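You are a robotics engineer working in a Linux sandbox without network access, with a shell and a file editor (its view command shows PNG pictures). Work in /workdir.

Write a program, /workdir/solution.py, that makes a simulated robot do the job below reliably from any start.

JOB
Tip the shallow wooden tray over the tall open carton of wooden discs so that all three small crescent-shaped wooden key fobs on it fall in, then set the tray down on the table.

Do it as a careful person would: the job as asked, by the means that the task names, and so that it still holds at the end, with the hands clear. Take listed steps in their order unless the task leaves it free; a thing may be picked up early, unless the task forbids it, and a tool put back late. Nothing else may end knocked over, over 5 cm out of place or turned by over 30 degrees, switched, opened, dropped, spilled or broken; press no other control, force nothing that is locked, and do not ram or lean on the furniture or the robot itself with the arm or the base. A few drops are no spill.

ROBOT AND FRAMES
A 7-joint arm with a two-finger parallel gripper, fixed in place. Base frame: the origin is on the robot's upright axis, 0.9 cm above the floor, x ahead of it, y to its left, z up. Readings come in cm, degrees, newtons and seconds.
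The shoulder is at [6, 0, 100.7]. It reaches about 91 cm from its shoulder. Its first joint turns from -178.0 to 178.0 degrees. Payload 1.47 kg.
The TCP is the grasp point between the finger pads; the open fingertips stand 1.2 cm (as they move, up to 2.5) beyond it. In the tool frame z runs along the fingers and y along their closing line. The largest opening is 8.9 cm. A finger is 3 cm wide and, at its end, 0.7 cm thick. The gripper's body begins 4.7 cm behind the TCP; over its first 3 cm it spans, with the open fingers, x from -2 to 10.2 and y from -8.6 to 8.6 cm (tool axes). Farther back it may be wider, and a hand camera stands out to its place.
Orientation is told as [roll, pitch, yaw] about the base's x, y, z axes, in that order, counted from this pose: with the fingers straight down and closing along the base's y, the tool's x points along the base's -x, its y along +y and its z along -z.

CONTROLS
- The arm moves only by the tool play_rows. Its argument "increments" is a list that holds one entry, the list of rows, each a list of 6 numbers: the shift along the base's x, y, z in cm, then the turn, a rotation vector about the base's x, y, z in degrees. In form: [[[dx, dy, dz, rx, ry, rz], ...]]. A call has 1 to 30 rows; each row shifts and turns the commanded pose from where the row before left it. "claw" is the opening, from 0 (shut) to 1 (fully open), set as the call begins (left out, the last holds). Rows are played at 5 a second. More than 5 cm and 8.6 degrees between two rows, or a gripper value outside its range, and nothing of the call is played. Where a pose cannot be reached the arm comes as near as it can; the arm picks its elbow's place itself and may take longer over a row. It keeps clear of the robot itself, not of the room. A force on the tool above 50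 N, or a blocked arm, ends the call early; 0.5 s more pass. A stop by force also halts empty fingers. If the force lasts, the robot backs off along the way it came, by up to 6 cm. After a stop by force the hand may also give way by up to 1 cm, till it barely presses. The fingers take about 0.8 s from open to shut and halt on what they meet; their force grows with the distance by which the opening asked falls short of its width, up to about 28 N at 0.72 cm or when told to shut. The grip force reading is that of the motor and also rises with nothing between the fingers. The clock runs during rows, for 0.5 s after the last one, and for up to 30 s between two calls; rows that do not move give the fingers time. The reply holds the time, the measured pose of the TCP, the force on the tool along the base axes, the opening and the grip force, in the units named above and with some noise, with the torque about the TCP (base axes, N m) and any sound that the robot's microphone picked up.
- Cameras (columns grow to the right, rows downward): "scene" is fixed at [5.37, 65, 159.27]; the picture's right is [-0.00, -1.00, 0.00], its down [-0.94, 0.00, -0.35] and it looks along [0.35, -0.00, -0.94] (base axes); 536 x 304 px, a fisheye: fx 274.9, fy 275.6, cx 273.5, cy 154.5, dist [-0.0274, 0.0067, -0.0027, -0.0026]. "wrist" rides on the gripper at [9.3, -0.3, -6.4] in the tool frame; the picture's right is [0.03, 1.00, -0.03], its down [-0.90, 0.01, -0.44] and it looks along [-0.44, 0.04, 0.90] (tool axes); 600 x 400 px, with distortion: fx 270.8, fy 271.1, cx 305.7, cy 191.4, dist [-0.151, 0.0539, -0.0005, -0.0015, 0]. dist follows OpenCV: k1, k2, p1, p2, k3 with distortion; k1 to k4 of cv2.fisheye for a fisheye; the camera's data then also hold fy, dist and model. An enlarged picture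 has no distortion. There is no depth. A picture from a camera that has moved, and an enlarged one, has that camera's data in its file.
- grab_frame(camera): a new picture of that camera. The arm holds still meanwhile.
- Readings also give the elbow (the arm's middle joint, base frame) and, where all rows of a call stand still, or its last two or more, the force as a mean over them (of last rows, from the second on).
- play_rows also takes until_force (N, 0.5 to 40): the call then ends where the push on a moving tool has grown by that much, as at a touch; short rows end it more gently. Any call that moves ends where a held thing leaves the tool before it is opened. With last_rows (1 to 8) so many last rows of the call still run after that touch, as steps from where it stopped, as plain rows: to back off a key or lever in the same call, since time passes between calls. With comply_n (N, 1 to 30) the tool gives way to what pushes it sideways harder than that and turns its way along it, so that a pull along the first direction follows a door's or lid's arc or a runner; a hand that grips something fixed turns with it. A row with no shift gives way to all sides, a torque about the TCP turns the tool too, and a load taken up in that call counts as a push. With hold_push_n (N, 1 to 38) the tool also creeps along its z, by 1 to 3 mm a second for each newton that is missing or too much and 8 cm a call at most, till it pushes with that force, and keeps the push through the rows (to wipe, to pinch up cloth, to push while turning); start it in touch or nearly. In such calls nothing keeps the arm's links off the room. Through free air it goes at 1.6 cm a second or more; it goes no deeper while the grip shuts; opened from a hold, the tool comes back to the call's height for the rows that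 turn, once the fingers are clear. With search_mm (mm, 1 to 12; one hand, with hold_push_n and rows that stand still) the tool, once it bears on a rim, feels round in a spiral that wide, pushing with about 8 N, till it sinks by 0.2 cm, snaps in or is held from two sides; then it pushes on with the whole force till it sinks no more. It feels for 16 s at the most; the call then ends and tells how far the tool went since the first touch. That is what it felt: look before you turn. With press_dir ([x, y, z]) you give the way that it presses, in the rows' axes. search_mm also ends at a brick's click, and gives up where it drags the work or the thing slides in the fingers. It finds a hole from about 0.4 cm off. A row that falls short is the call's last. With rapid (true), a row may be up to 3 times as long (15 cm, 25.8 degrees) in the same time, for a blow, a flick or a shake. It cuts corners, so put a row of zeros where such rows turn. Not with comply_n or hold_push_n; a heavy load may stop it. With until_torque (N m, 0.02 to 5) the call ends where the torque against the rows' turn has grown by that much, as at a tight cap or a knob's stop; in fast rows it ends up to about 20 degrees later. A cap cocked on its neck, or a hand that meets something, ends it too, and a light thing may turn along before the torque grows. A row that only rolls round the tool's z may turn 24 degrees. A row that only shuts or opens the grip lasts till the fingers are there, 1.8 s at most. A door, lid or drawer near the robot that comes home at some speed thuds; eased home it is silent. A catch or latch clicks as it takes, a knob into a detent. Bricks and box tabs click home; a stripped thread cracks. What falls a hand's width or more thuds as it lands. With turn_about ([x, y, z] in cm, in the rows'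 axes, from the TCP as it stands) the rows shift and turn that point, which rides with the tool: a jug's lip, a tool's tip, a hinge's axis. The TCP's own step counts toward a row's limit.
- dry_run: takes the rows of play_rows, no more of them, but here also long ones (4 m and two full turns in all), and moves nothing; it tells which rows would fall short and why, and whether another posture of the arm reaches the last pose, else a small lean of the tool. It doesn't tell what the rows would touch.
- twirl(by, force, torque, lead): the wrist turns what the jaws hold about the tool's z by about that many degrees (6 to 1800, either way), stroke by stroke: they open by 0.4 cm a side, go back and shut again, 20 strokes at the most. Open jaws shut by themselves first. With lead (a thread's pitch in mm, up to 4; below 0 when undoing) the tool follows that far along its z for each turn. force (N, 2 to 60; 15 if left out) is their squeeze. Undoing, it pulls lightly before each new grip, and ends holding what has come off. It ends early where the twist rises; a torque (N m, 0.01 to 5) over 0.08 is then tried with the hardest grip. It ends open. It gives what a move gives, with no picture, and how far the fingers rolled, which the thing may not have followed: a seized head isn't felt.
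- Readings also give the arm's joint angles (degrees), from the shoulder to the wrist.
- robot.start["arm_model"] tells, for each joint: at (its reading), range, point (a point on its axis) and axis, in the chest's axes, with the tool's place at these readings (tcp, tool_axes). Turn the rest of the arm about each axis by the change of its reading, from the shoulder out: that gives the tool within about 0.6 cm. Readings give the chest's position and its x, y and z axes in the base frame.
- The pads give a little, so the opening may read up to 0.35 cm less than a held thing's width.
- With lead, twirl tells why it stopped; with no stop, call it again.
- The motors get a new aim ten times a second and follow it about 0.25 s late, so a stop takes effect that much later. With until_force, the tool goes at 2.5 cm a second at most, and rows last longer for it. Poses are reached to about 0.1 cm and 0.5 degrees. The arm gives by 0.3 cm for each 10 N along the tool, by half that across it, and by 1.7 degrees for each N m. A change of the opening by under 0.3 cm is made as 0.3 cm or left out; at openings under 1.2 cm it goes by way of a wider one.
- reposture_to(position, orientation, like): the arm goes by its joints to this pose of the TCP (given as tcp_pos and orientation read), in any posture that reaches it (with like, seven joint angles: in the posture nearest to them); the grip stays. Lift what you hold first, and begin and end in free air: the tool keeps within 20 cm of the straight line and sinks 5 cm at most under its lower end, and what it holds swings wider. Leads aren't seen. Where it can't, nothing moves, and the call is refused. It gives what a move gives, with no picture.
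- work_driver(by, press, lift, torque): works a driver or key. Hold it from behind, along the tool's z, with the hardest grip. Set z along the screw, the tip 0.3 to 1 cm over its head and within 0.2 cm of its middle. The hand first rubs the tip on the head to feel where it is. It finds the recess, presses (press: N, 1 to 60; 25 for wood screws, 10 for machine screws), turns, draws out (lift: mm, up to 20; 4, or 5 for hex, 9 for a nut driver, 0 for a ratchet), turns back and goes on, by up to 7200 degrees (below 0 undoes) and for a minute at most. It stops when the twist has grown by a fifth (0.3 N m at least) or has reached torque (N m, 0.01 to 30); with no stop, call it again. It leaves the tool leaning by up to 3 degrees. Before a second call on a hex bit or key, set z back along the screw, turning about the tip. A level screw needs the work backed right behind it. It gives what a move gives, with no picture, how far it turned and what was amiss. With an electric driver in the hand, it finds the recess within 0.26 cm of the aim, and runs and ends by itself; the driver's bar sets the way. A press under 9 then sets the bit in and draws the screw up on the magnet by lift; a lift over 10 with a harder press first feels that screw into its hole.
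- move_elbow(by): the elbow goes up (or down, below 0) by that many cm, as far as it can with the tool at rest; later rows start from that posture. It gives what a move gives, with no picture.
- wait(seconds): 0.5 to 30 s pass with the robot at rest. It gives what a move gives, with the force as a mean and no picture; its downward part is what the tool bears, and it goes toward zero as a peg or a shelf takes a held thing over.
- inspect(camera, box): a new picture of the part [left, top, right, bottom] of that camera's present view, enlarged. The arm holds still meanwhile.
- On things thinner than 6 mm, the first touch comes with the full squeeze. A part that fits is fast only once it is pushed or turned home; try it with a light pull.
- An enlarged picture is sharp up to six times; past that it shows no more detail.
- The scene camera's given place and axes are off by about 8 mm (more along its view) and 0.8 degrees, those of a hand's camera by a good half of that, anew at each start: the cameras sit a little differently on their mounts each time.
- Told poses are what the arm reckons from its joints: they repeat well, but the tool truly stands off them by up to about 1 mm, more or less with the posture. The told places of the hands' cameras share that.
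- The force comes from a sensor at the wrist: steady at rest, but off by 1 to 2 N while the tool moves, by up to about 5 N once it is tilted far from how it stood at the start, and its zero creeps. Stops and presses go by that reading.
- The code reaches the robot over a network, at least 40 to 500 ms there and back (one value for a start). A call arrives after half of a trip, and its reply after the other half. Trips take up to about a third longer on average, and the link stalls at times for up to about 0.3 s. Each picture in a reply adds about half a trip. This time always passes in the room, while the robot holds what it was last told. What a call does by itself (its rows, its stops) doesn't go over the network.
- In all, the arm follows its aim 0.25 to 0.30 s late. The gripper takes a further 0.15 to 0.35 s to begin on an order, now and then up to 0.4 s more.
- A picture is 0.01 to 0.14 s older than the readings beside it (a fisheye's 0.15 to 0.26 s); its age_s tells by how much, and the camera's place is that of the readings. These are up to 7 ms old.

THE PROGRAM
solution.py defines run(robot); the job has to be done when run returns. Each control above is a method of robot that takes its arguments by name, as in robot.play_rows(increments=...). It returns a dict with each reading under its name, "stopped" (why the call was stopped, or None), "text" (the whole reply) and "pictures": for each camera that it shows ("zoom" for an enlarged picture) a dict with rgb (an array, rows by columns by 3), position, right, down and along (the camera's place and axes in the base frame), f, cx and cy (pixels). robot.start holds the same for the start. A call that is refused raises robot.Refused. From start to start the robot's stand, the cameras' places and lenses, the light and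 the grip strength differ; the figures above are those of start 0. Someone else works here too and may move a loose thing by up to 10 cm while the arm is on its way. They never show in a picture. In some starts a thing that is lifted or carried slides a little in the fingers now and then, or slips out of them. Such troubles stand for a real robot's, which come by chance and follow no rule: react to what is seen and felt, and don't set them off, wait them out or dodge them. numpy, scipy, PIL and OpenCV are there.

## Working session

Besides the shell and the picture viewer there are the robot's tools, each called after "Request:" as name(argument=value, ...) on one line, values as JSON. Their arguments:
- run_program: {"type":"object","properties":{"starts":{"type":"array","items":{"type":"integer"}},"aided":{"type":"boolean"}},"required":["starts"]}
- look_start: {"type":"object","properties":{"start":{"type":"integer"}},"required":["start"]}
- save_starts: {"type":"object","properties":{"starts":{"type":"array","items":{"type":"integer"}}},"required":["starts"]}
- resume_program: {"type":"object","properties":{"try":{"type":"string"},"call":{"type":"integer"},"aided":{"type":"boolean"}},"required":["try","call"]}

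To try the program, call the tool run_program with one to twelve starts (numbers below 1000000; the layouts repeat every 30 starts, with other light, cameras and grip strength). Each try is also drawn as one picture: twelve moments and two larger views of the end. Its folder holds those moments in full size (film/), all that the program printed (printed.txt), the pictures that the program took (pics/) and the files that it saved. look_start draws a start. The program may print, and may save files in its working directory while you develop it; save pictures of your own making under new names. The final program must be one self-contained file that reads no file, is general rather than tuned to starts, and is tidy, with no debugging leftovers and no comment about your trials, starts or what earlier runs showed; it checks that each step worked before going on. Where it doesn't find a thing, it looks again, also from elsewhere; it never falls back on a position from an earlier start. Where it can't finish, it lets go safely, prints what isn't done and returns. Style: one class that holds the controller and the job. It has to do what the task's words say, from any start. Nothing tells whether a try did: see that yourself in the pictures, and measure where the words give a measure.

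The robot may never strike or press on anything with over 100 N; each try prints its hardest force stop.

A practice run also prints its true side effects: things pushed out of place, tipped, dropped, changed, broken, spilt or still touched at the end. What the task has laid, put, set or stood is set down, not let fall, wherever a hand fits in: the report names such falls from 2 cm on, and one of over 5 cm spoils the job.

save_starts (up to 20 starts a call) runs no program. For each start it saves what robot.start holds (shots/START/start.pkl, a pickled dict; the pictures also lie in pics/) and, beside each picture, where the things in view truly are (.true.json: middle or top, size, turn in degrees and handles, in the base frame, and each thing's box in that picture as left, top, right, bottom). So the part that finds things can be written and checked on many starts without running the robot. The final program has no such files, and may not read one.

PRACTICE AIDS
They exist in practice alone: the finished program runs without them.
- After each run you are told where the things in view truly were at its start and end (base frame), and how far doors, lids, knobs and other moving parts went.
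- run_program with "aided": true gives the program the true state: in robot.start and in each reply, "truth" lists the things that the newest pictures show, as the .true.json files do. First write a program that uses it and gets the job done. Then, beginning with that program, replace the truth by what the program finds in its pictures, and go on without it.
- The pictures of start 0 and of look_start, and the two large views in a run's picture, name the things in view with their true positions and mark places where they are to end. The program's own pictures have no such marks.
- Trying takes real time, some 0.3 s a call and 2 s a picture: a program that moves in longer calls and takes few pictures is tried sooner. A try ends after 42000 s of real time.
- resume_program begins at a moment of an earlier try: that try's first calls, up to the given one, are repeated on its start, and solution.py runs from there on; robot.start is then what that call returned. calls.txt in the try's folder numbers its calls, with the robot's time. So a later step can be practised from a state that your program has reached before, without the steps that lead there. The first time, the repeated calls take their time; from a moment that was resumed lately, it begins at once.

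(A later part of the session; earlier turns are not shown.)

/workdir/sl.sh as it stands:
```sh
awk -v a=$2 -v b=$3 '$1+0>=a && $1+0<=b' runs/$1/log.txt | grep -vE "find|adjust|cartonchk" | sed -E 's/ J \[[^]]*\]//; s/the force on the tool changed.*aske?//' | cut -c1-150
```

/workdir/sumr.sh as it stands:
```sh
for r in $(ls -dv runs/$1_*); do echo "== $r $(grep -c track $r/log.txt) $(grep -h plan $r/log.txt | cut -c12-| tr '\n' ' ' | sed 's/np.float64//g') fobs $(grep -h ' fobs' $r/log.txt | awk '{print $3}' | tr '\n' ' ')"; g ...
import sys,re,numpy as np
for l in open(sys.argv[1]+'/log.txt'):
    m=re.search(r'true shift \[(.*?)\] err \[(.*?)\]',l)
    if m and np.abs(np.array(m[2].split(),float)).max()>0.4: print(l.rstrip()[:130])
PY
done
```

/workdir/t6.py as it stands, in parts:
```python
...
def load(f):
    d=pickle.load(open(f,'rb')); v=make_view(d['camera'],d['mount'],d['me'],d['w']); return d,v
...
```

Request:
run_program(starts=[19,20,21,22,23,24,25,26,27,28,29], aided=true)

```text
start 19: the program ran to its end; ended at 107 s after 61 calls; force stops 0; side effects: none; picture: runs/016_start19/film.png
truly, at the start (base frame, cm): wooden drying tray middle [20.3, 48.7, 79.3], turned -43.0 degrees; open carton middle [51.4, 38.9, 84.9], turned -47.0 degrees; wooden key fob middle [20.4, 48.7, 79.1], turned 47.0 degrees; wooden key fob middle [17.4, 51.4, 79.1], turned 47.0 degrees; wooden key fob middle [23.3, 46.0, 79.1], turned 47.0 degrees
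truly, at the end (base frame, cm): wooden drying tray middle [20.2, 48.9, 79.3], turned -44.0 degrees; open carton middle [51.4, 38.9, 84.9], turned -47.0 degrees
Done: the fobs are tipped into the carton and the tray is on the table.

start 20: the program ran to its end; ended at 95 s after 67 calls; force stops 0; side effects: none; picture: runs/016_start20/film.png
truly, at the start (base frame, cm): wooden drying tray middle [16.0, 49.3, 77.6], turned -24.0 degrees; open carton middle [43.8, 47.5, 83.2], turned -36.0 degrees; wooden key fob middle [16.1, 49.3, 77.4], turned 66.0 degrees; wooden key fob middle [12.4, 50.9, 77.4], turned 66.0 degrees; wooden key fob middle [19.7, 47.7, 77.4], turned 66.0 degrees
truly, at the end (base frame, cm): wooden drying tray middle [16.3, 50.2, 77.6], turned -24.0 degrees; open carton middle [43.8, 47.5, 83.2], turned -36.0 degrees; wooden key fob middle [42.9, 39.5, 84.0], turned 48.0 degrees; wooden key fob middle [40.8, 39.8, 83.0], turned -69.0 degrees; wooden key fob middle [46.2, 44.6, 84.2], turned 34.0 degrees
Done: the fobs are tipped into the carton and the tray is on the table.

start 21: the program crashed; ended at 372 s after 471 calls; force stops 0; side effects: blank was pushed out of place; picture: runs/016_start21/film.png
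truly, at the start (base frame, cm): wooden drying tray middle [22.4, 49.4, 78.4], turned -70.0 degrees; open carton middle [51.5, 38.5, 84.0], turned -49.0 degrees; wooden key fob middle [22.5, 49.3, 78.2], turned 20.0 degrees; wooden key fob middle [21.1, 53.1, 78.2], turned 20.0 degrees; wooden key fob middle [23.8, 45.6, 78.2], turned 20.0 degrees; white tape strip middle [48.8, 35.7, 85.4], turned 16.0 degrees
truly, at the end (base frame, cm): wooden drying tray middle [42.7, 51.4, 78.6], turned -50.0 degrees; open carton middle [51.5, 38.5, 84.0], turned -49.0 degrees; wooden key fob middle [39.9, 58.6, 78.3], turned 49.0 degrees; wooden key fob middle [38.7, 59.6, 78.8], turned 49.0 degrees; wooden key fob middle [41.5, 57.3, 78.3], turned 37.0 degrees
Trouble: the tray left the fingers.
Trouble: found no trace of the tray on the table.
Trouble: found no trace of the tray on the table.
Trouble: found no trace of the tray on the table.
Trouble: found no trace of the tray on the table.
Trouble: found no trace of the tray on the table.
Not done: the fobs aren't tipped in; the tray isn't set down in its place.
Traceback (most recent call last):
  File "solution.py", line 893, in run
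    if _S.T: j.look_over('carton'); j.rise_to(118); j.follow(j.route([make_pose([35,-25,120],tool_axes(0,0,140))]),exact=False)
             ~~~~~~~~~~~^^^^^^^^^^
  File "solution.py", line 586, in look_over
    self.survey()
    ~~~~~~~~~~~^^
  File "solution.py", line 570, in survey
    raise RuntimeError(f"found no trace of the {missing} on the table")
RuntimeError: found no trace of the tray on the table

start 22: the program ran to its end; ended at 88 s after 61 calls; force stops 0; side effects: none; picture: runs/016_start22/film.png
truly, at the start (base frame, cm): wooden drying tray middle [26.6, 43.9, 79.3], turned -39.0 degrees; open carton middle [55.8, 38.5, 84.9], turned -44.0 degrees; wooden key fob middle [26.7, 43.8, 79.1], turned 51.0 degrees; wooden key fob middle [23.6, 46.4, 79.1], turned 51.0 degrees; wooden key fob middle [29.8, 41.3, 79.1], turned 51.0 degrees
truly, at the end (base frame, cm): wooden drying tray middle [26.0, 44.4, 79.3], turned -41.0 degrees; open carton middle [55.8, 38.5, 84.9], turned -44.0 degrees
Done: the fobs are tipped into the carton and the tray is on the table.

start 23: the program ran to its end; ended at 85 s after 55 calls; force stops 0; side effects: none; picture: runs/016_start23/film.png
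truly, at the start (base frame, cm): wooden drying tray middle [33.8, 48.2, 78.4], turned -63.0 degrees; open carton middle [60.3, 40.3, 84.0], turned -48.0 degrees; wooden key fob middle [33.8, 48.1, 78.2], turned 27.0 degrees; wooden key fob middle [32.0, 51.7, 78.2], turned 27.0 degrees; wooden key fob middle [35.6, 44.6, 78.2], turned 27.0 degrees
truly, at the end (base frame, cm): wooden drying tray middle [33.7, 48.3, 78.4], turned -63.0 degrees; open carton middle [60.3, 40.3, 84.0], turned -48.0 degrees
Done: the fobs are tipped into the carton and the tray is on the table.

start 24: the program ran to its end; ended at 215 s after 164 calls; force stops 0; side effects: disc was pushed out of place; picture: runs/016_start24/film.png
truly, at the start (base frame, cm): wooden drying tray middle [20.0, 49.8, 79.2], turned -48.0 degrees; open carton middle [50.0, 45.4, 84.9], turned -41.0 degrees; wooden key fob middle [20.1, 49.7, 79.0], turned 42.0 degrees; wooden key fob middle [17.4, 52.7, 79.0], turned 42.0 degrees; wooden key fob middle [22.7, 46.7, 79.0], turned 42.0 degrees
truly, at the end (base frame, cm): wooden drying tray middle [19.9, 49.9, 79.2], turned -48.0 degrees; open carton middle [50.0, 45.4, 84.9], turned -41.0 degrees; wooden key fob middle [46.3, 38.9, 85.2], turned 4.0 degrees; wooden key fob middle [48.1, 37.6, 84.6], turned 21.0 degrees; wooden key fob middle [50.7, 44.8, 86.8], turned 21.0 degrees
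Trouble: the tray left the fingers.
Trouble: the tray has slid in the fingers.
Trouble: the tray left the fingers.
Trouble: the tray left the fingers.
Done: the fobs are tipped into the carton and the tray is on the table.

start 25: the program ran to its end; ended at 102 s after 80 calls; force stops 0; side effects: none; picture: runs/016_start25/film.png
truly, at the start (base frame, cm): wooden drying tray middle [29.2, 39.6, 77.7], turned -37.0 degrees; open carton middle [55.8, 31.6, 83.3], turned -49.0 degrees; wooden key fob middle [29.2, 39.6, 77.5], turned 53.0 degrees; wooden key fob middle [26.1, 42.0, 77.5], turned 53.0 degrees; wooden key fob middle [32.4, 37.2, 77.5], turned 53.0 degrees
truly, at the end (base frame, cm): wooden drying tray middle [29.2, 39.7, 77.7], turned -38.0 degrees; open carton middle [55.8, 31.6, 83.3], turned -49.0 degrees; wooden key fob middle [54.1, 25.7, 84.7], turned 79.0 degrees; wooden key fob middle [55.8, 27.5, 85.1], turned -30.0 degrees
Done: the fobs are tipped into the carton and the tray is on the table.

start 26: the program ran to its end; ended at 127 s after 95 calls; force stops 0; side effects: none; picture: runs/016_start26/film.png
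truly, at the start (base frame, cm): wooden drying tray middle [22.3, 47.1, 77.9], turned -54.0 degrees; open carton middle [50.5, 44.3, 83.5], turned -38.0 degrees; wooden key fob middle [22.3, 47.0, 77.7], turned 36.0 degrees; wooden key fob middle [20.0, 50.2, 77.7], turned 36.0 degrees; wooden key fob middle [24.7, 43.8, 77.7], turned 36.0 degrees
truly, at the end (base frame, cm): wooden drying tray middle [22.6, 47.5, 77.9], turned -54.0 degrees; open carton middle [50.5, 44.3, 83.5], turned -38.0 degrees; wooden key fob middle [55.3, 44.5, 84.5], turned 48.0 degrees; wooden key fob middle [49.0, 36.7, 83.3], turned 12.0 degrees; wooden key fob middle [53.7, 41.4, 84.7], turned 52.0 degrees
Trouble: the tray left the fingers.
Done: the fobs are tipped into the carton and the tray is on the table.

start 27: the program ran to its end; ended at 108 s after 80 calls; force stops 0; side effects: none; picture: runs/016_start27/film.png
truly, at the start (base frame, cm): wooden drying tray middle [18.1, 51.4, 78.0], turned -30.0 degrees; open carton middle [49.1, 41.6, 83.7], turned -46.0 degrees; wooden key fob middle [18.2, 51.3, 77.8], turned 60.0 degrees; wooden key fob middle [14.8, 53.3, 77.8], turned 60.0 degrees; wooden key fob middle [21.7, 49.3, 77.8], turned 60.0 degrees
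truly, at the end (base frame, cm): wooden drying tray middle [18.2, 51.4, 78.0], turned -31.0 degrees; open carton middle [49.1, 41.6, 83.7], turned -46.0 degrees; wooden key fob middle [46.2, 33.7, 84.2], turned 40.0 degrees; wooden key fob middle [50.2, 37.9, 84.6], turned 78.0 degrees
Done: the fobs are tipped into the carton and the tray is on the table.

start 28: the program ran to its end; ended at 129 s after 107 calls; force stops 0; side effects: none; picture: runs/016_start28/film.png
truly, at the start (base frame, cm): wooden drying tray middle [21.0, 48.2, 78.6], turned -35.0 degrees; open carton middle [50.9, 41.4, 84.2], turned -41.0 degrees; wooden key fob middle [21.1, 48.2, 78.4], turned 55.0 degrees; wooden key fob middle [17.8, 50.5, 78.4], turned 55.0 degrees; wooden key fob middle [24.4, 45.9, 78.4], turned 55.0 degrees
truly, at the end (base frame, cm): wooden drying tray middle [20.9, 48.3, 78.6], turned -35.0 degrees; open carton middle [50.9, 41.4, 84.2], turned -41.0 degrees; wooden key fob middle [48.1, 34.6, 84.5], turned 61.0 degrees; wooden key fob middle [50.2, 35.3, 84.6], turned 81.0 degrees; wooden key fob middle [53.5, 39.0, 85.3], turned 74.0 degrees
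Trouble: the tray has slid in the fingers.
Done: the fobs are tipped into the carton and the tray is on the table.

start 29: the program ran to its end; ended at 125 s after 92 calls; force stops 0; side effects: none; picture: runs/016_start29/film.png
truly, at the start (base frame, cm): wooden drying tray middle [25.1, 48.3, 78.6], turned -48.0 degrees; open carton middle [53.9, 42.3, 84.3], turned -45.0 degrees; wooden key fob middle [25.1, 48.2, 78.4], turned 42.0 degrees; wooden key fob middle [22.5, 51.2, 78.4], turned 42.0 degrees; wooden key fob middle [27.8, 45.2, 78.4], turned 42.0 degrees
truly, at the end (base frame, cm): wooden drying tray middle [24.9, 48.5, 78.6], turned -49.0 degrees; open carton middle [53.9, 42.3, 84.3], turned -45.0 degrees; wooden key fob middle [50.5, 34.6, 84.0], turned -115.0 degrees; wooden key fob middle [54.4, 37.7, 85.0], turned 45.0 degrees; wooden key fob middle [55.0, 40.2, 85.8], turned 63.0 degrees
Trouble: the tray has slid in the fingers.
Done: the fobs are tipped into the carton and the tray is on the table.
```

View /workdir/runs/016_start21/film.png

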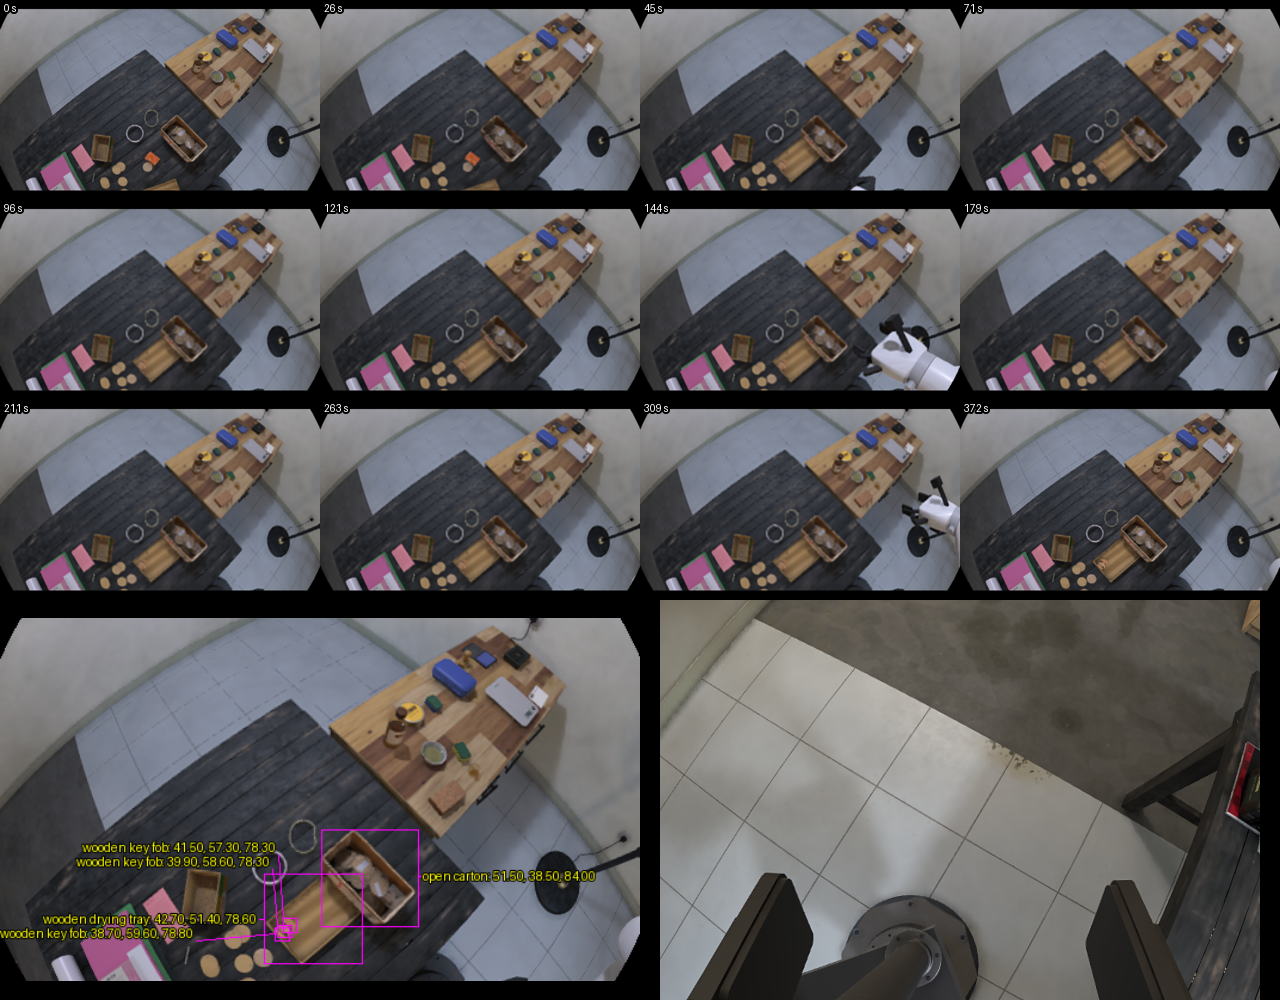

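```bash
cd /workdir && sh sl.sh 016_start21 30 75; sh sumr.sh 016; python3 heap3.py runs/016_*
```

```text
 30.1   mv 7 [15.83, 47.81, 99.21] [0.4, 45.0, 110.0] 0.51 26.5   [22.4, 49.4, 96.9]
 32.2 track [ 0.  -0.  -0.1 -0.5] true shift [-0.02 -0.08 -0.1 ] err [0.03 0.08 0.02] tilt 1
 32.2   mv 7 [40.8, 46.16, 99.27] [0.6, 44.8, 130.7] 0.0 20.6 stopped in row 7: the held thing left the tool; the commanded pose is   [42.7, 51.4, 78.
 35.2 TROUBLE the tray left the fingers
 35.2   mv 16 [44.09, 46.73, 98.52] [-0.2, 33.9, -129.1] 8.9 0.0   [42.7, 51.4, 78.6]
 39.2 elbow [11.51, 6.19, 129.3] [44.9, 6.0, 5.9, 121.2, -0.7, 18.9, 0.2] None clock: 40.6 | tcp_pos: [44.13, 46.74, 98.56] | orientation: [-0.2, 33.9
 40.6   mv 7 [42.9, 34.04, 122.16] [-0.1, 43.5, -129.3] 8.9 0.2   [42.7, 51.4, 78.6]
 43.1   mv 5 [32.15, 42.89, 122.08] [-0.1, 43.5, -129.3] 8.9 0.0   [42.7, 51.4, 78.6]
 45.1   mv 9 [54.01, 15.11, 122.08] [-0.1, 43.6, -154.1] 8.9 0.1   [42.7, 51.4, 78.6]
 48.7   mv 5 [47.72, 27.94, 122.19] [0.1, 43.6, -154.4] 8.9 0.0   [42.7, 51.4, 78.6]
 50.8   mv 9 [25.18, 46.44, 122.1] [0.1, 43.6, -104.1] 8.9 0.1   [42.7, 51.4, 78.6]
 54.4   mv 5 [11.58, 49.88, 122.15] [0.1, 43.7, -104.1] 8.9 0.1   [42.7, 51.4, 78.6]
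 56.4 elbow [3.71, -6.69, 129.59] [76.7, -23.8, 7.3, 117.8, -4.6, 42.8, 10.8] None clock: 57.7 | tcp_pos: [11.61, 49.88, 122.13] | orientation: [0.1, 
 57.7   mv 17 [55.86, -6.52, 122.2] [0.0, 43.7, -179.3] 8.9 0.0   [42.7, 51.4, 78.6]
 62.8 elbow [-1.2, -2.09, 129.49] [7.1, -24.3, -13.4, 117.7, -0.1, 42.5, -7.9] None clock: 64.4 | tcp_pos: [55.84, -6.54, 122.18] | orientation: [0.2,
 64.4   mv 5 [55.71, 7.57, 122.14] [0.0, 43.7, -179.4] 8.9 0.0   [42.7, 51.4, 78.6]
 66.5   mv 16 [3.6, 50.2, 122.19] [-0.4, 43.5, -79.4] 8.9 0.1   [42.7, 51.4, 78.6]
 71.4 elbow [5.9, -6.81, 129.69] [89.4, -23.4, 0.7, 117.4, 11.5, 43.6, -15.9] None clock: 72.8 | tcp_pos: [3.62, 50.18, 122.15] | orientation: [-0.5, 
 72.8   mv 5 [-10.08, 47.64, 122.23] [0.3, 43.4, -79.0] 8.9 0.0   [42.7, 51.4, 78.6]
 74.8   mv 25 [48.5, -27.05, 122.18] [-0.1, 43.8, 155.8] 8.9 0.0   [42.7, 51.4, 78.6]
== runs/016_start19 5 (45, 0) 0  fobs 3 0 
== runs/016_start20 5 (45, 0) 0  fobs 3 0 
== runs/016_start21 1 (45, 0) 0  fobs 3 
 35.2 TROUBLE the tray left the fingers
107.3 TROUBLE found no trace of the tray on the table
140.0 TROUBLE found no trace of the tray on the table
197.9 TROUBLE found no trace of the tray on the table
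278.4 TROUBLE found no trace of the tray on the table
312.5 TROUBLE found no trace of the tray on the table
371.7 Traceback (most recent call last):
== runs/016_start22 5 (45, 0) 0  fobs 3 0 
 59.6 track [ 2.1 -2.  -3.7 -0.9] true shift [ 1.46 -0.24 -1.58] err [ 0.68  0.23 -0.52] tilt 40
 63.3 track [ 1.9 -2.  -4.6 -5.3] true shift [ 1.37 -0.32 -2.09] err [ 0.57  0.25 -0.58] tilt 9
== runs/016_start23 5 (45, 0) 0  fobs 3 0 
== runs/016_start24 8 (45, 0) 0 (45, 0) 0 (45, 0) 0 (37, 0) 0 (37, 0) 0  fobs 3 3 3 0 0 0 
 40.8 TROUBLE the tray left the fingers
 68.0 TROUBLE the tray has slid in the fingers
133.2 TROUBLE the tray left the fingers
158.1 TROUBLE the tray left the fingers
== runs/016_start25 5 (45, 0) 0  fobs 3 0 
== runs/016_start26 5 (45, 0) 0 (45, 0) 0  fobs 3 3 0 
 42.5 TROUBLE the tray left the fingers
== runs/016_start27 5 (45, 0) 0  fobs 3 0 
== runs/016_start28 8 (45, 0) 0 (45, 0) 0  fobs 3 3 0 
 46.0 TROUBLE the tray has slid in the fingers
== runs/016_start29 9 (45, 0) 0 (45, 0) 0  fobs 3 3 0 
 37.0 TROUBLE the tray has slid in the fingers
 73.3 track [-0.3  0.4  1.9  0.3] true shift [ 0.05  0.04 -0.33] err [-0.37 -0.04  0.8 ] tilt 1
 76.0 track [-0.3  0.9  4.1  0. ] true shift [ 0.05  0.02 -0.29] err [-0.41 -0.02  1.14] tilt 3
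016_start19  narr 0.3/8/2 wide 0.1/0/0  other 0.2/8/3 [ 1.2 -7.3 -6.6] [ 3.7 -6.5 -6.9] [ 2.5 -3.7 -5.7]
016_start20  narr 0.1/2/1 wide 0.4/6/1  other 0.1/2/1 [ 4. -7. -6.] [ 2.1 -8.  -7. ] [ 3.6 -0.9 -5.8]
016_start21   other 0.0/0/0
016_start22  narr 0.5/9/4 wide 0.1/3/0  other 0.3/9/1 [ 4.3 -3.9 -6. ] [ 3.  -7.  -6.4] [ 3.6 -4.6 -4.9]
016_start23  narr 0.4/9/0 wide 0.2/1/0  other 0.2/9/6 [ 2.6 -5.7 -6.6] [ 2.1 -8.2 -7. ] [ 3.2 -4.5 -5.6]
016_start24  narr 0.7/1/1 wide 0.2/0/0  other 0.1/1/0 [ 1.5 -7.3 -6.4] [ 3.7 -7.1 -7. ] [ 0.9  0.  -4.8]
016_start25  narr 0.2/0/1 wide 0.1/0/0  other 0.1/0/0 [ 3.3 -5.2 -5.3] [ 3.5 -6.9 -7. ] [ 3.1 -2.7 -4.9]
016_start26  narr 0.4/3/5 wide 0.3/9/1  other 0.1/3/1 [ 3.7  3.1 -5.7] [ 3.5 -6.9 -6.9] [ 4.3 -0.3 -5.5]
016_start27  narr 0.4/4/6 wide 0.6/10/2  other 1.7/5/39 [ 3.6 -6.9 -6.9] [ 3.7 -7.6 -6.2] [ 3.4 -1.8 -5.8]
016_start28  narr 0.1/1/0 wide 0.2/3/0  other 0.1/1/1 [ 2.3 -7.  -6.4] [ 3.5 -5.1 -6.3] [ 3.5 -0.1 -5.6]
016_start29  narr 0.2/2/4 wide 0.5/6/1  other 0.1/2/1 [ 3.  -7.8 -7. ] [ 3.6 -2.9 -6. ] [ 2.3 -0.7 -5.2]
```

View /workdir/runs/016_start24/film.png

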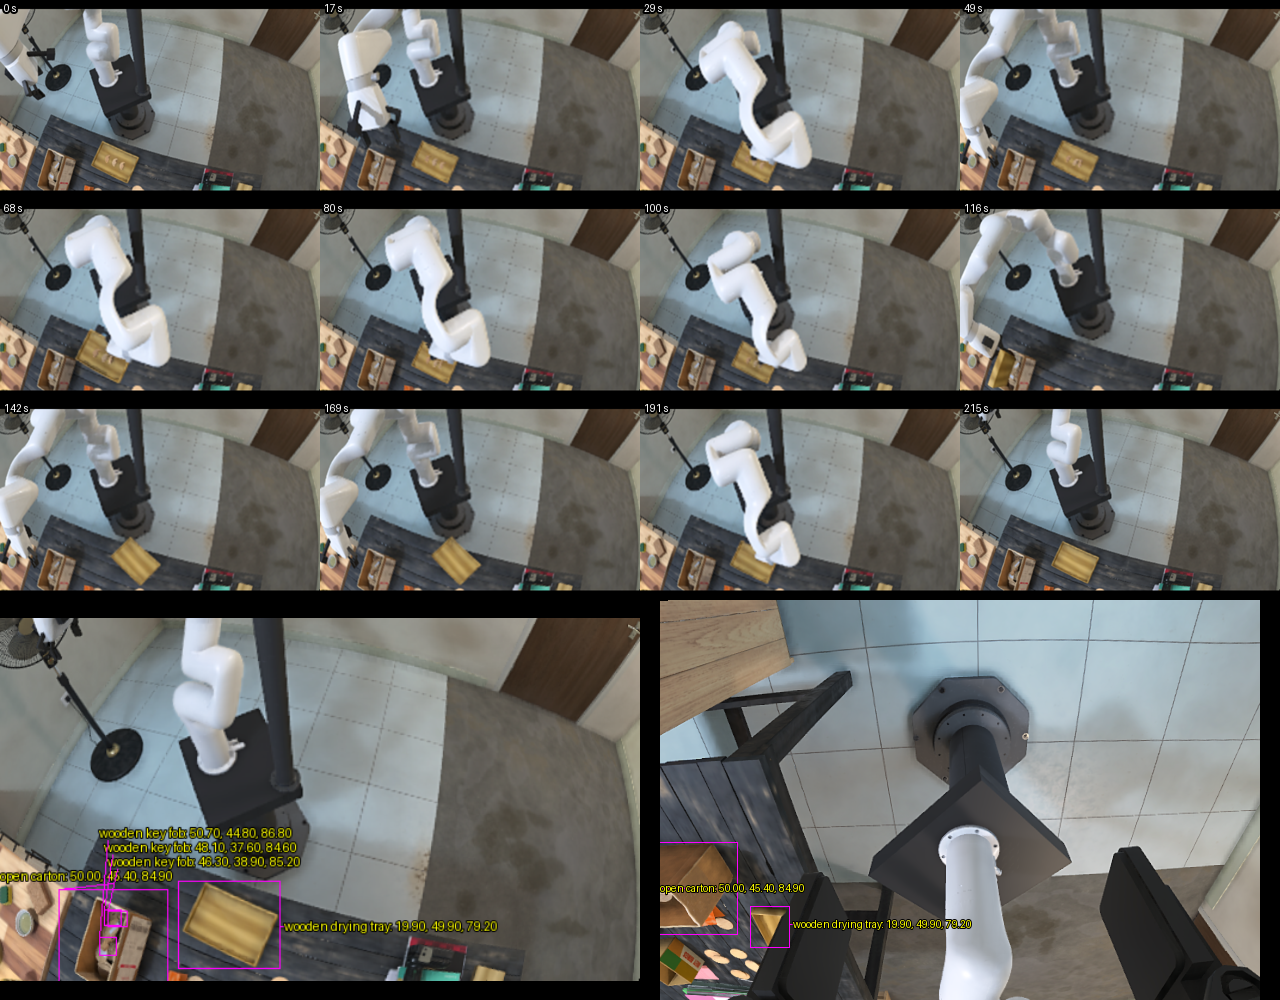

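```bash
cd /workdir && sh sl.sh 016_start24 30 42; echo ...; sh sl.sh 016_start24 56 70; echo ...; sh sl.sh 016_start24 96 160;  echo; sh sl.sh 016_start21 20 33; echo; sh sl.sh 016_start22 26 70
```

```text
 31.2   mv 2 [14.39, 45.85, 84.45] [0.1, 44.8, 131.7] 2.97 0.0   [20.0, 49.8, 79.2]
 32.6   mv 18 [14.43, 45.89, 81.46] [0.0, 44.8, 131.7] 2.97 0.0 stopped in row 14:   [20.0, 49.8, 79.2]
 36.1   mv 1 [14.43, 45.89, 81.46] [0.1, 44.7, 131.7] 2.97 0.1   [20.0, 49.8, 79.2]
 37.0   mv 3 [14.42, 45.82, 81.47] [0.0, 44.8, 131.7] 0.48 26.2   [20.0, 49.7, 79.2]
 38.9   mv 6 [14.41, 45.82, 85.55] [0.1, 44.7, 131.7] 0.0 22.7 stopped in row 6: the held thing left the tool; the commanded pose is   [19.8, 49.3, 79
 40.8 TROUBLE the tray left the fingers
 40.8   mv 4 [14.39, 45.87, 97.57] [0.0, 44.7, 131.7] 0.0 22.5   [19.8, 49.3, 79.2]
...
 56.4   mv 2 [14.3, 45.47, 84.17] [-0.1, 44.7, 130.5] 2.97 0.1   [19.8, 49.3, 79.2]
 57.7   mv 18 [14.32, 45.46, 81.45] [-0.1, 44.7, 130.5] 2.97 0.0 stopped in row 13:   [19.8, 49.3, 79.2]
 61.0   mv 1 [14.32, 45.46, 81.45] [-0.1, 44.7, 130.5] 2.97 0.1   [19.8, 49.3, 79.2]
 61.9   mv 3 [14.31, 45.47, 81.46] [-0.2, 45.1, 130.5] 0.53 26.0   [19.9, 49.3, 79.2]
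 63.8   mv 6 [14.29, 45.5, 85.46] [0.0, 45.0, 130.6] 0.53 25.8   [19.9, 49.4, 83.2]
 65.9   mv 7 [14.31, 45.45, 100.2] [0.0, 45.0, 130.6] 0.53 26.6   [19.9, 49.3, 97.2]
 68.0 track [ 0.1 -0.8 -0.5 -0.3] true shift [-0.04 -0.04 -0.66] err [ 0.11  0.04 -0.14] tilt 1
 68.0 TROUBLE the tray has slid in the fingers
 68.0   mv 2 [14.42, 45.81, 100.03] [-0.2, 44.4, 131.4] 0.53 26.8   [19.9, 49.8, 97.0]
 70.0 track [ 0.1 -0.8 -0.7 -0.5] true shift [-0.04 -0.07 -0.71] err [ 0.11  0.06 -0.1 ] tilt 1
 70.0   mv 5 [14.44, 45.84, 86.39] [-0.1, 44.3, 131.5] 0.53 26.6   [20.0, 49.8, 83.4]
...
 96.8   mv 18 [14.49, 45.97, 81.44] [-0.1, 45.0, 131.1] 3.0 0.0 stopped in row 13:   [19.9, 49.9, 79.2]
100.0   mv 1 [14.5, 45.97, 81.44] [0.0, 45.0, 131.2] 3.0 0.1   [19.9, 49.9, 79.2]
100.9   mv 3 [14.5, 45.98, 81.45] [0.0, 45.0, 131.2] 0.53 26.6   [20.0, 50.0, 79.2]
102.8   mv 6 [14.45, 45.98, 85.49] [0.2, 45.0, 131.3] 0.53 26.7   [20.0, 49.9, 83.2]
104.9   mv 7 [14.42, 45.95, 100.07] [0.2, 45.0, 131.3] 0.53 26.2   [19.9, 49.9, 97.8]
107.0 track [ 0.  -0.  -0.1  0.1] true shift [-0.05 -0.08  0.07] err [ 0.07  0.09 -0.1 ] tilt 0
107.0   mv 7 [38.21, 51.19, 100.11] [-0.3, 44.8, 139.0] 0.53 26.4   [43.1, 55.9, 97.9]
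110.0 track [ 0.  -0.   0.1  0.1] true shift [-0.04 -0.03  0.06] err [ 0.07  0.04 -0.1 ] tilt 0
110.0 refit [-0.11 -0.03  0.06  0.27]
110.0   mv 21 [41.66, 41.14, 105.18] [-6.7, -24.9, 142.4] 0.48 26.6   [44.7, 47.6, 104.5]
115.8 track [-0.1 -0.1 -0.7  0. ] true shift [-0.02 -0.01  0.06] err [-0.04  0.01 -0.2 ] tilt 70
115.8   mv 5 [43.4, 39.58, 104.97] [-7.7, -37.9, 143.9] 0.48 26.8   [46.2, 46.2, 104.7]
118.2   mv 13 [43.3, 39.63, 99.78] [-7.5, -37.5, 143.9] 0.48 26.7   [46.1, 46.2, 99.5]
121.5   mv 22 [49.68, 34.71, 96.53] [-44.7, -81.7, -176.1] 0.48 27.1   [52.3, 41.2, 98.1]
126.6   mv 7 [49.58, 34.75, 104.22] [-44.6, -81.6, -176.1] 0.53 26.5   [52.2, 41.2, 105.8]
128.7   mv 7 [44.59, 38.59, 107.39] [-9.1, -45.4, 145.6] 0.53 26.6   [47.3, 45.2, 107.5]
130.8   mv 8 [17.27, 42.53, 106.73] [0.2, -0.9, 131.6] 0.0 21.8 stopped in row 8: the held thing left the tool; the commanded pose is  ['heard: thud']
133.2 TROUBLE the tray left the fingers
133.2   mv 16 [20.85, 43.85, 98.79] [0.2, 34.2, -108.5] 8.88 0.0   [10.5, 53.5, 79.2]
137.2   mv 4 [10.14, 49.96, 98.77] [-0.3, 34.1, -94.9] 8.88 0.0   [10.5, 53.5, 79.2]
139.1   mv 10 [47.51, 42.64, 110.08] [0.1, 33.9, -133.7] 8.88 0.0   [10.5, 53.5, 79.2]
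142.4 fobs 0 0
142.4 dry would fall short: row 3 (row 3: the arm is stretched; short by 1.4 cm and 4.0 degrees; another posture of the arm reaches the last
142.4 plan (37, 0) 0
142.4   mv 16 [3.91, 51.34, 96.39] [0.2, 37.4, 110.8] 3.0 0.1   [10.5, 53.5, 79.2]
147.2   mv 4 [4.11, 51.31, 85.44] [-0.3, 37.1, 110.5] 3.0 0.0   [10.5, 53.5, 79.2]
148.9   mv 2 [4.03, 51.34, 84.28] [0.1, 36.6, 110.8] 3.0 0.1   [10.5, 53.5, 79.2]
150.2   mv 18 [4.02, 51.36, 81.51] [0.0, 36.6, 110.7] 3.0 0.0 stopped in row 13:   [10.5, 53.5, 79.2]
153.6   mv 1 [4.02, 51.36, 81.51] [0.1, 36.6, 110.7] 3.0 0.2   [10.5, 53.5, 79.2]
154.5   mv 3 [4.05, 51.38, 81.53] [0.1, 36.6, 110.7] 0.48 26.6   [10.5, 53.5, 79.3]
156.4   mv 6 [4.07, 51.42, 85.6] [0.1, 36.5, 110.7] 0.0 21.8 stopped in row 6: the held thing left the tool; the commanded pose is   [10.3, 53.4, 79.2
158.1 TROUBLE the tray left the fingers
158.1   mv 4 [4.08, 51.43, 97.59] [0.0, 36.5, 110.7] 0.0 22.1   [10.3, 53.4, 79.2]
159.6   mv 21 [10.32, 49.79, 98.71] [0.1, 34.1, -94.7] 8.88 0.0   [10.3, 53.4, 79.2]

 20.3   mv 2 [15.84, 47.78, 83.65] [0.2, 45.1, 109.8] 3.04 0.1   [22.4, 49.4, 78.4]
 21.6   mv 18 [15.87, 47.84, 80.65] [0.5, 45.0, 110.1] 3.04 0.0 stopped in row 15:   [22.4, 49.4, 78.4]
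 25.2   mv 1 [15.87, 47.84, 80.65] [0.6, 44.9, 110.1] 3.04 0.1   [22.4, 49.4, 78.4]
 26.1   mv 3 [15.88, 47.85, 80.67] [0.4, 44.9, 110.0] 0.51 26.8   [22.5, 49.4, 78.4]
 27.9   mv 6 [15.83, 47.84, 84.65] [0.3, 45.0, 109.9] 0.51 26.9   [22.4, 49.4, 82.4]
 30.1   mv 7 [15.83, 47.81, 99.21] [0.4, 45.0, 110.0] 0.51 26.5   [22.4, 49.4, 96.9]
 32.2 track [ 0.  -0.  -0.1 -0.5] true shift [-0.02 -0.08 -0.1 ] err [0.03 0.08 0.02] tilt 1
 32.2   mv 7 [40.8, 46.16, 99.27] [0.6, 44.8, 130.7] 0.0 20.6 stopped in row 7: the held thing left the tool; the commanded pose is   [42.7, 51.4, 78.

 27.4   mv 1 [21.77, 39.15, 81.49] [0.1, 45.2, 140.4] 2.99 0.1   [26.6, 43.9, 79.2]
 28.2   mv 3 [21.76, 39.16, 81.51] [0.1, 45.2, 140.5] 0.48 26.4   [26.7, 43.9, 79.3]
 30.1   mv 6 [21.81, 39.11, 85.55] [0.3, 45.2, 140.6] 0.53 26.4   [26.7, 43.9, 83.3]
 32.2   mv 7 [21.71, 39.15, 99.81] [0.3, 45.2, 140.6] 0.53 26.8   [26.6, 43.9, 97.5]
 34.3 track [ 0.  -0.1 -0.2 -0. ] true shift [ 0.1  -0.09 -0.06] err [-0.06  0.09 -0.02] tilt 0
 34.3   mv 7 [44.27, 45.07, 99.92] [-0.3, 44.8, 135.4] 0.53 27.1   [49.6, 49.4, 97.1]
 37.1 track [ 0.1 -0.6 -0.6 -0.6] true shift [ 0.2  -0.15 -0.6 ] err [-0.12  0.14 -0.05] tilt 0
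 37.1 refit [-0.09  0.04 -0.07 -0.26]
 37.1   mv 21 [47.48, 34.42, 105.25] [-6.5, -25.3, 138.6] 0.53 26.4   [50.3, 41.4, 103.1]
 42.6 track [ 1.3 -1.6 -1.8 -0.8] true shift [ 1.08 -0.19 -1.42] err [ 0.22  0.18 -0.28] tilt 67
 42.6   mv 5 [49.67, 32.08, 106.12] [-7.7, -38.6, 140.8] 0.53 26.2   [52.0, 39.4, 104.7]
 45.0   mv 13 [49.6, 32.11, 101.16] [-7.5, -38.6, 140.2] 0.53 26.0   [52.0, 39.4, 99.8]
 48.3   mv 22 [56.1, 26.51, 96.41] [-49.3, -81.8, -175.3] 0.53 27.1   [58.1, 33.8, 97.8]
 53.4   mv 7 [56.12, 26.58, 104.24] [-49.2, -81.8, -175.4] 0.53 26.3   [58.1, 33.8, 105.6]
 55.4   mv 7 [50.91, 30.89, 108.4] [-8.6, -46.6, 142.2] 0.53 26.5   [53.4, 38.1, 107.4]
 57.5   mv 7 [25.01, 36.44, 108.6] [0.4, -1.5, 140.5] 0.53 27.0   [28.2, 42.4, 104.5]
 59.6 track [ 2.1 -2.  -3.7 -0.9] true shift [ 1.46 -0.24 -1.58] err [ 0.68  0.23 -0.52] tilt 40
 59.6   mv 7 [20.29, 40.35, 87.79] [-0.3, 41.2, 140.5] 0.53 27.2   [25.8, 44.4, 83.3]
 63.3 track [ 1.9 -2.  -4.6 -5.3] true shift [ 1.37 -0.32 -2.09] err [ 0.57  0.25 -0.58] tilt 9
 63.3   mv 2 [20.54, 40.1, 86.63] [0.3, 40.5, 140.4] 0.53 27.1   [26.0, 44.1, 82.1]
 65.1   mv 16 [20.49, 40.11, 82.78] [0.1, 40.6, 140.2] 0.53 26.4 stopped in row 16:   [26.0, 44.4, 79.3]
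 69.2   mv 3 [20.49, 40.11, 82.78] [0.1, 40.6, 140.2] 2.99 0.0   [26.0, 44.4, 79.3]
```

```bash
cd /workdir && cat > lay.py <<'EOF'
import pickle,glob,numpy as np,cv2,re,sys
from types import SimpleNamespace
np.set_printoptions(precision=1,suppress=True,linewidth=200)
runs={}
for r in sorted(glob.glob('runs/01[1-6]_start*')):
    runs[int(r.split('start')[1])]=r
tiles=[]
for s,r in sorted(runs.items()):
    T={}
    for f in sorted(glob.glob(r+'/0[1-6]_v.pkl')):
        for t in pickle.load(open(f,'rb')).get('truth') or []:
            T.setdefault((t['name'],round(t['centre'][0]),round(t['centre'][1])),t)
    T=list(T.values())
    c=[t for t in T if t['name']=='open carton'][0]; a=np.radians(c['yaw']); A=np.array([[np.cos(a),-np.sin(a)],[np.sin(a),np.cos(a)]]); z0=c['foot_top_z'][0]
    img=np.full((200,260,3),255,np.uint8)
    P=lambda p:(np.c_[(p[:,0]+55)*4,(32-p[:,1])*4]).astype(np.int32)
    for t in T:
        l=(np.array(t['centre'][:2])-c['centre'][:2])@A
        if abs(l[0])<5 and abs(l[1])<10 and t is not c: continue
        b=np.radians(t['yaw']-c['yaw']); B=np.array([[np.cos(b),-np.sin(b)],[np.sin(b),np.cos(b)]])
        q=l+(np.array([[1,1],[1,-1],[-1,-1],[-1,1]])*np.array(t['size'][:2])/2)@B.T
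        cv2.polylines(img,[P(q)],True,(0,0,255) if t['foot_top_z'][1]-z0>2.5 else (0,0,0),1)
        if s in (21,) : print(t['name'],l,t['size'],np.array(t['foot_top_z'])-z0)
    cv2.polylines(img,[P(np.array([[-1,-7.7],[-1,6.3],[-21,6.3],[-21,-7.7]]))],True,(0,180,0),1)
    cv2.putText(img,str(s),(2,195),0,0.5,(255,0,0)); cv2.rectangle(img,(0,0),(259,199),(128,128,128))
    tiles.append(img)
while len(tiles)%6: tiles.append(tiles[0]*0)
cv2.imwrite('m.png',np.vstack([np.hstack(tiles[i:i+6]) for i in range(0,len(tiles),6)]))
EOF
python3 lay.py
```

```text
Traceback (most recent call last):
  File "/workdir/lay.py", line 20, in <module>
    b=np.radians(t['yaw']-c['yaw']); B=np.array([[np.cos(b),-np.sin(b)],[np.sin(b),np.cos(b)]])
                 ~^^^^^^^
KeyError: 'yaw'
```

View /workdir/m.png

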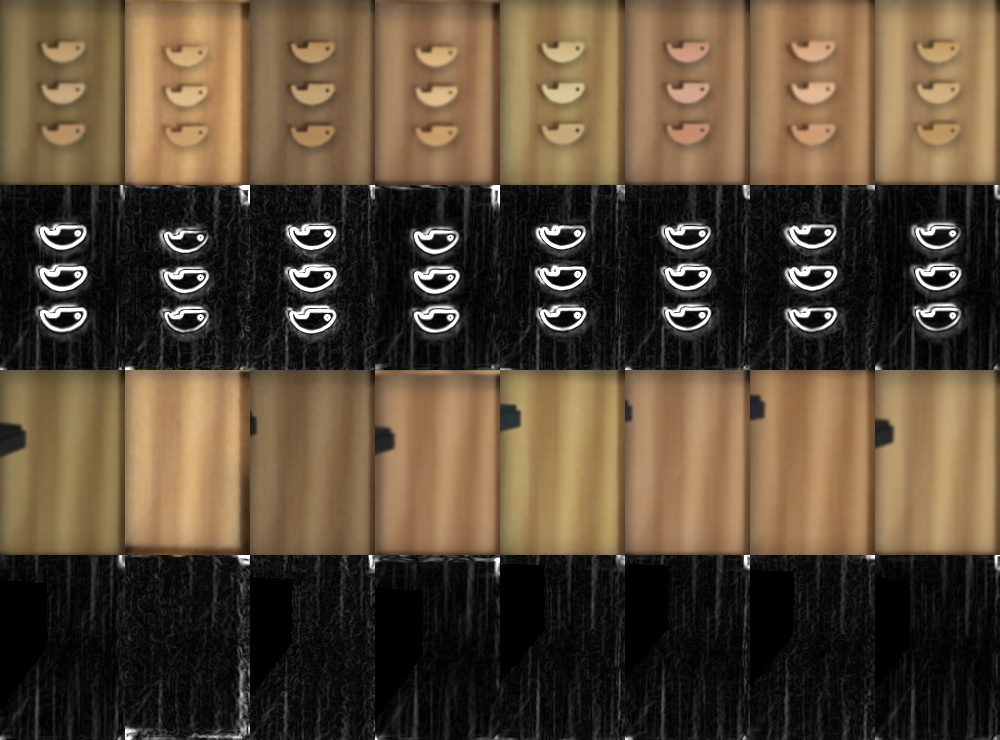

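```bash
cd /workdir && sed -i "s/np.radians(t\['yaw'\]-c/np.radians(t.get('yaw',0)-c/" lay.py && python3 lay.py
```

```text
Traceback (most recent call last):
  File "/workdir/lay.py", line 21, in <module>
    q=l+(np.array([[1,1],[1,-1],[-1,-1],[-1,1]])*np.array(t['size'][:2])/2)@B.T
                                                          ~^^^^^^^^
KeyError: 'size'
```

```bash
cd /workdir && python3 -c "
import pickle
from types import SimpleNamespace
T=pickle.load(open('runs/016_start21/02_v.pkl','rb'))['truth']
seen=set()
for t in T:
    k=tuple(t)
    if k not in seen: seen.add(k); print(t)
print([t['name'] for t in T])
"
```

```text
{'name': 'wooden drying tray', 'centre': [22.4, 49.4, 78.4], 'size': [20.0, 14.0, 2.2], 'yaw': -70.0, 'tilt': 0, 'foot_top_z': [77.3, 79.5]}
['wooden drying tray', 'open carton', 'wooden key fob', 'wooden key fob', 'wooden key fob', 'white tape strip']
```

```bash
cd /workdir && python3 -c "
import pickle,glob,collections
from types import SimpleNamespace
C=collections.Counter(); ex={}
for f in glob.glob('runs/016_start2[14]/*_v.pkl'):
    for t in pickle.load(open(f,'rb'))['truth'] or []:
        C[t['name']]+=1; ex[t['name']]=(f,t)
for n,c in C.items(): print(n,c,ex[n][0][9:],{k:v for k,v in ex[n][1].items() if k in('centre','size','foot_top_z')})
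"; cat t6.py | head -30; cat pv.py
```

```text
wooden drying tray 149 start24/36_v.pkl {'centre': [10.3, 53.4, 79.2], 'size': [20.0, 14.0, 2.2], 'foot_top_z': [78.1, 80.3]}
open carton 149 start24/36_v.pkl {'centre': [50.0, 45.4, 84.9], 'size': [10.2, 20.6, 13.4], 'foot_top_z': [78.1, 91.6]}
wooden key fob 447 start24/36_v.pkl {'centre': [50.7, 44.8, 86.8], 'size': [4.2, 2.0, 0.8], 'foot_top_z': [86.0, 87.5]}
wooden blank 360 start24/36_v.pkl {'centre': [34.7, 60.8, 78.3], 'size': [5.0, 5.0, 0.3], 'foot_top_z': [78.1, 78.4]}
sanded wooden disc 178 start24/36_v.pkl {'centre': [26.0, 72.7, 78.3], 'size': [5.0, 5.0, 0.3], 'foot_top_z': [78.1, 78.4]}
folded sandpaper 33 start24/36_v.pkl {'centre': [39.5, 58.9, 79.2]}
white tape strip 113 start24/10_v.pkl {'centre': [47.8, 42.2, 86.2], 'size': [3.6, 1.2, 0.0], 'foot_top_z': [85.9, 86.6]}
narrow-taped wooden blank 71 start24/10_v.pkl {'centre': [48.6, 41.9, 85.9], 'size': [5.0, 5.0, 0.3], 'foot_top_z': [84.5, 87.3]}
wide-taped wooden blank 34 start24/01_v.pkl {'centre': [53.5, 46.5, 86.1], 'size': [5.0, 5.0, 0.3], 'foot_top_z': [85.2, 86.9]}
shrink-wrapped fob pack 23 start24/10_v.pkl {'centre': [46.9, 37.8, 81.4], 'size': [4.1, 4.3, 5.7], 'foot_top_z': [78.5, 84.2]}
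cordless drill 6 start24/36_v.pkl {'centre': [-10.8, 83.5, 82.1], 'size': [16.0, 5.9, 20.8], 'foot_top_z': [79.0, 85.1]}
drill battery 6 start24/36_v.pkl {'centre': [-19.4, 78.8, 81.8], 'size': [9.7, 5.6, 3.0], 'foot_top_z': [78.9, 84.6]}
small tape roll 6 start24/36_v.pkl {'centre': [4.7, 87.5, 79.1], 'size': [4.9, 4.7, 1.9], 'foot_top_z': [78.2, 80.0]}
import sys,glob,pickle,time,re,numpy as np,cv2
sys.path.insert(0,'dev')
from main import *
np.set_printoptions(precision=2,suppress=True,linewidth=200)
def load(f):
    d=pickle.load(open(f,'rb')); v=make_view(d['camera'],d['mount'],d['me'],d['w']); return d,v
def tray_truth(d): return [t for t in d['truth'] if t['name']=='wooden drying tray'][0]
def texture(view, contrast):
    grey = np.log(view.rgb.mean(2) + 10)
    detail = cv2.GaussianBlur(grey, (0, 0), 1.5) - cv2.GaussianBlur(grey, (0, 0), 6)
    return np.tanh(detail / contrast) * view.free
def track(view, grip, ref, C=0.03, WR=0.6):
    random=np.random.default_rng(0)
    l,w,h=grip.size
    floor=random.uniform([0,WALL-w/2,WALL-h],[l/2-WALL,w/2-WALL,WALL-h],(700,3))
    lip=random.uniform([l/2-WALL,-w/2,0],[l/2,w/2,0],(250,3))
    left=random.uniform([0,w/2-WALL,0],[l/2,w/2,0],(100,3))
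    points=np.vstack([floor,lip,left])
    before=sample(texture(ref,C),project(ref,held_points(ref,grip,points,np.zeros((1,4)))))[0]
    points,before=points[before!=0],before[before!=0]
    image=texture(view,C)
    def scores(slides,prior=0.03):
        now=sample(image,project(view,held_points(view,grip,points,slides)))
        like=now@before/np.sqrt((now**2).sum(1)*(before@before)+1e-9)
        return like-prior*np.sum(((slides-grip.slide)/[1,1,7,3])**2,1)
    slides=grip.slide+random.normal(size=(2000,4))*[0.5,0.5,4,1]
    slides[0]=grip.slide
    for spread in (1,0.6,0.3,0.15):
        leaders=slides[np.argsort(-scores(slides))[:20]]
        slides=np.vstack([leaders,np.repeat(leaders,20,0)+random.normal(size=(400,4))*[0.15,0.15,1.2,0.6]*spread])
import sys,cv2,numpy as np,pickle
sys.path.insert(0,'dev')
import main as M
out,cols,w=sys.argv[1],int(sys.argv[2]),int(sys.argv[3])
ims=[]
for f in sys.argv[4:]:
    d=pickle.load(open(f,'rb'))
    im=np.ascontiguousarray(d['camera']['rgb'][:,:,::-1])
    im=cv2.resize(im,(w,w*2//3),interpolation=cv2.INTER_AREA).copy(); cv2.putText(im,f[5:-4],(3,w*2//3-6),0,0.45,(0,255,255),1); ims.append(im)
while len(ims)%cols: ims.append(ims[0]*0)
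cv2.imwrite(out,np.vstack([np.hstack(ims[i:i+cols]) for i in range(0,len(ims),cols)]))
```

```bash
cd /workdir && sed -i "s/np.array(t\['size'\]\[:2\])/np.array(t.get('size',[4,4])[:2])/; s/(0,0,255) if t\['foot_top_z'\]\[1\]-z0>2.5/(0,0,255) if t.get('foot_top_z',[0,999])[1]-z0>2.5/; s/print(t\['name'\],l,t\['size'\],np.array(t\['foot_top_z'\])-z0)/print(t['name'],l,round(t['centre'][2]-z0,1))/" lay.py && python3 lay.py
```

```text
wooden drying tray [-27.3 -14.8] 1.1
open carton [0. 0.] 6.7
wooden key fob [-27.2 -14.8] 0.9
wooden key fob [-31.  -13.4] 0.9
wooden key fob [-23.5 -16.2] 0.9
wooden blank [-21.6   2. ] 0.2
sanded wooden disc [-40.3  -1. ] 0.5
folded sandpaper [-16.8   3.6] 1.0
sanded wooden disc [-43.8  -1.8] 0.8
sanded wooden disc [-42.   -0.6] 0.2
sanded wooden disc [-43.6  -0. ] 1.1
sanded wooden disc [-36.7   4.4] 0.2
sanded wooden disc [-46.9  -0.9] 0.3
sanded wooden disc [-32.5  11. ] 0.2
sanded wooden disc [-35.2  11.1] 0.4
```

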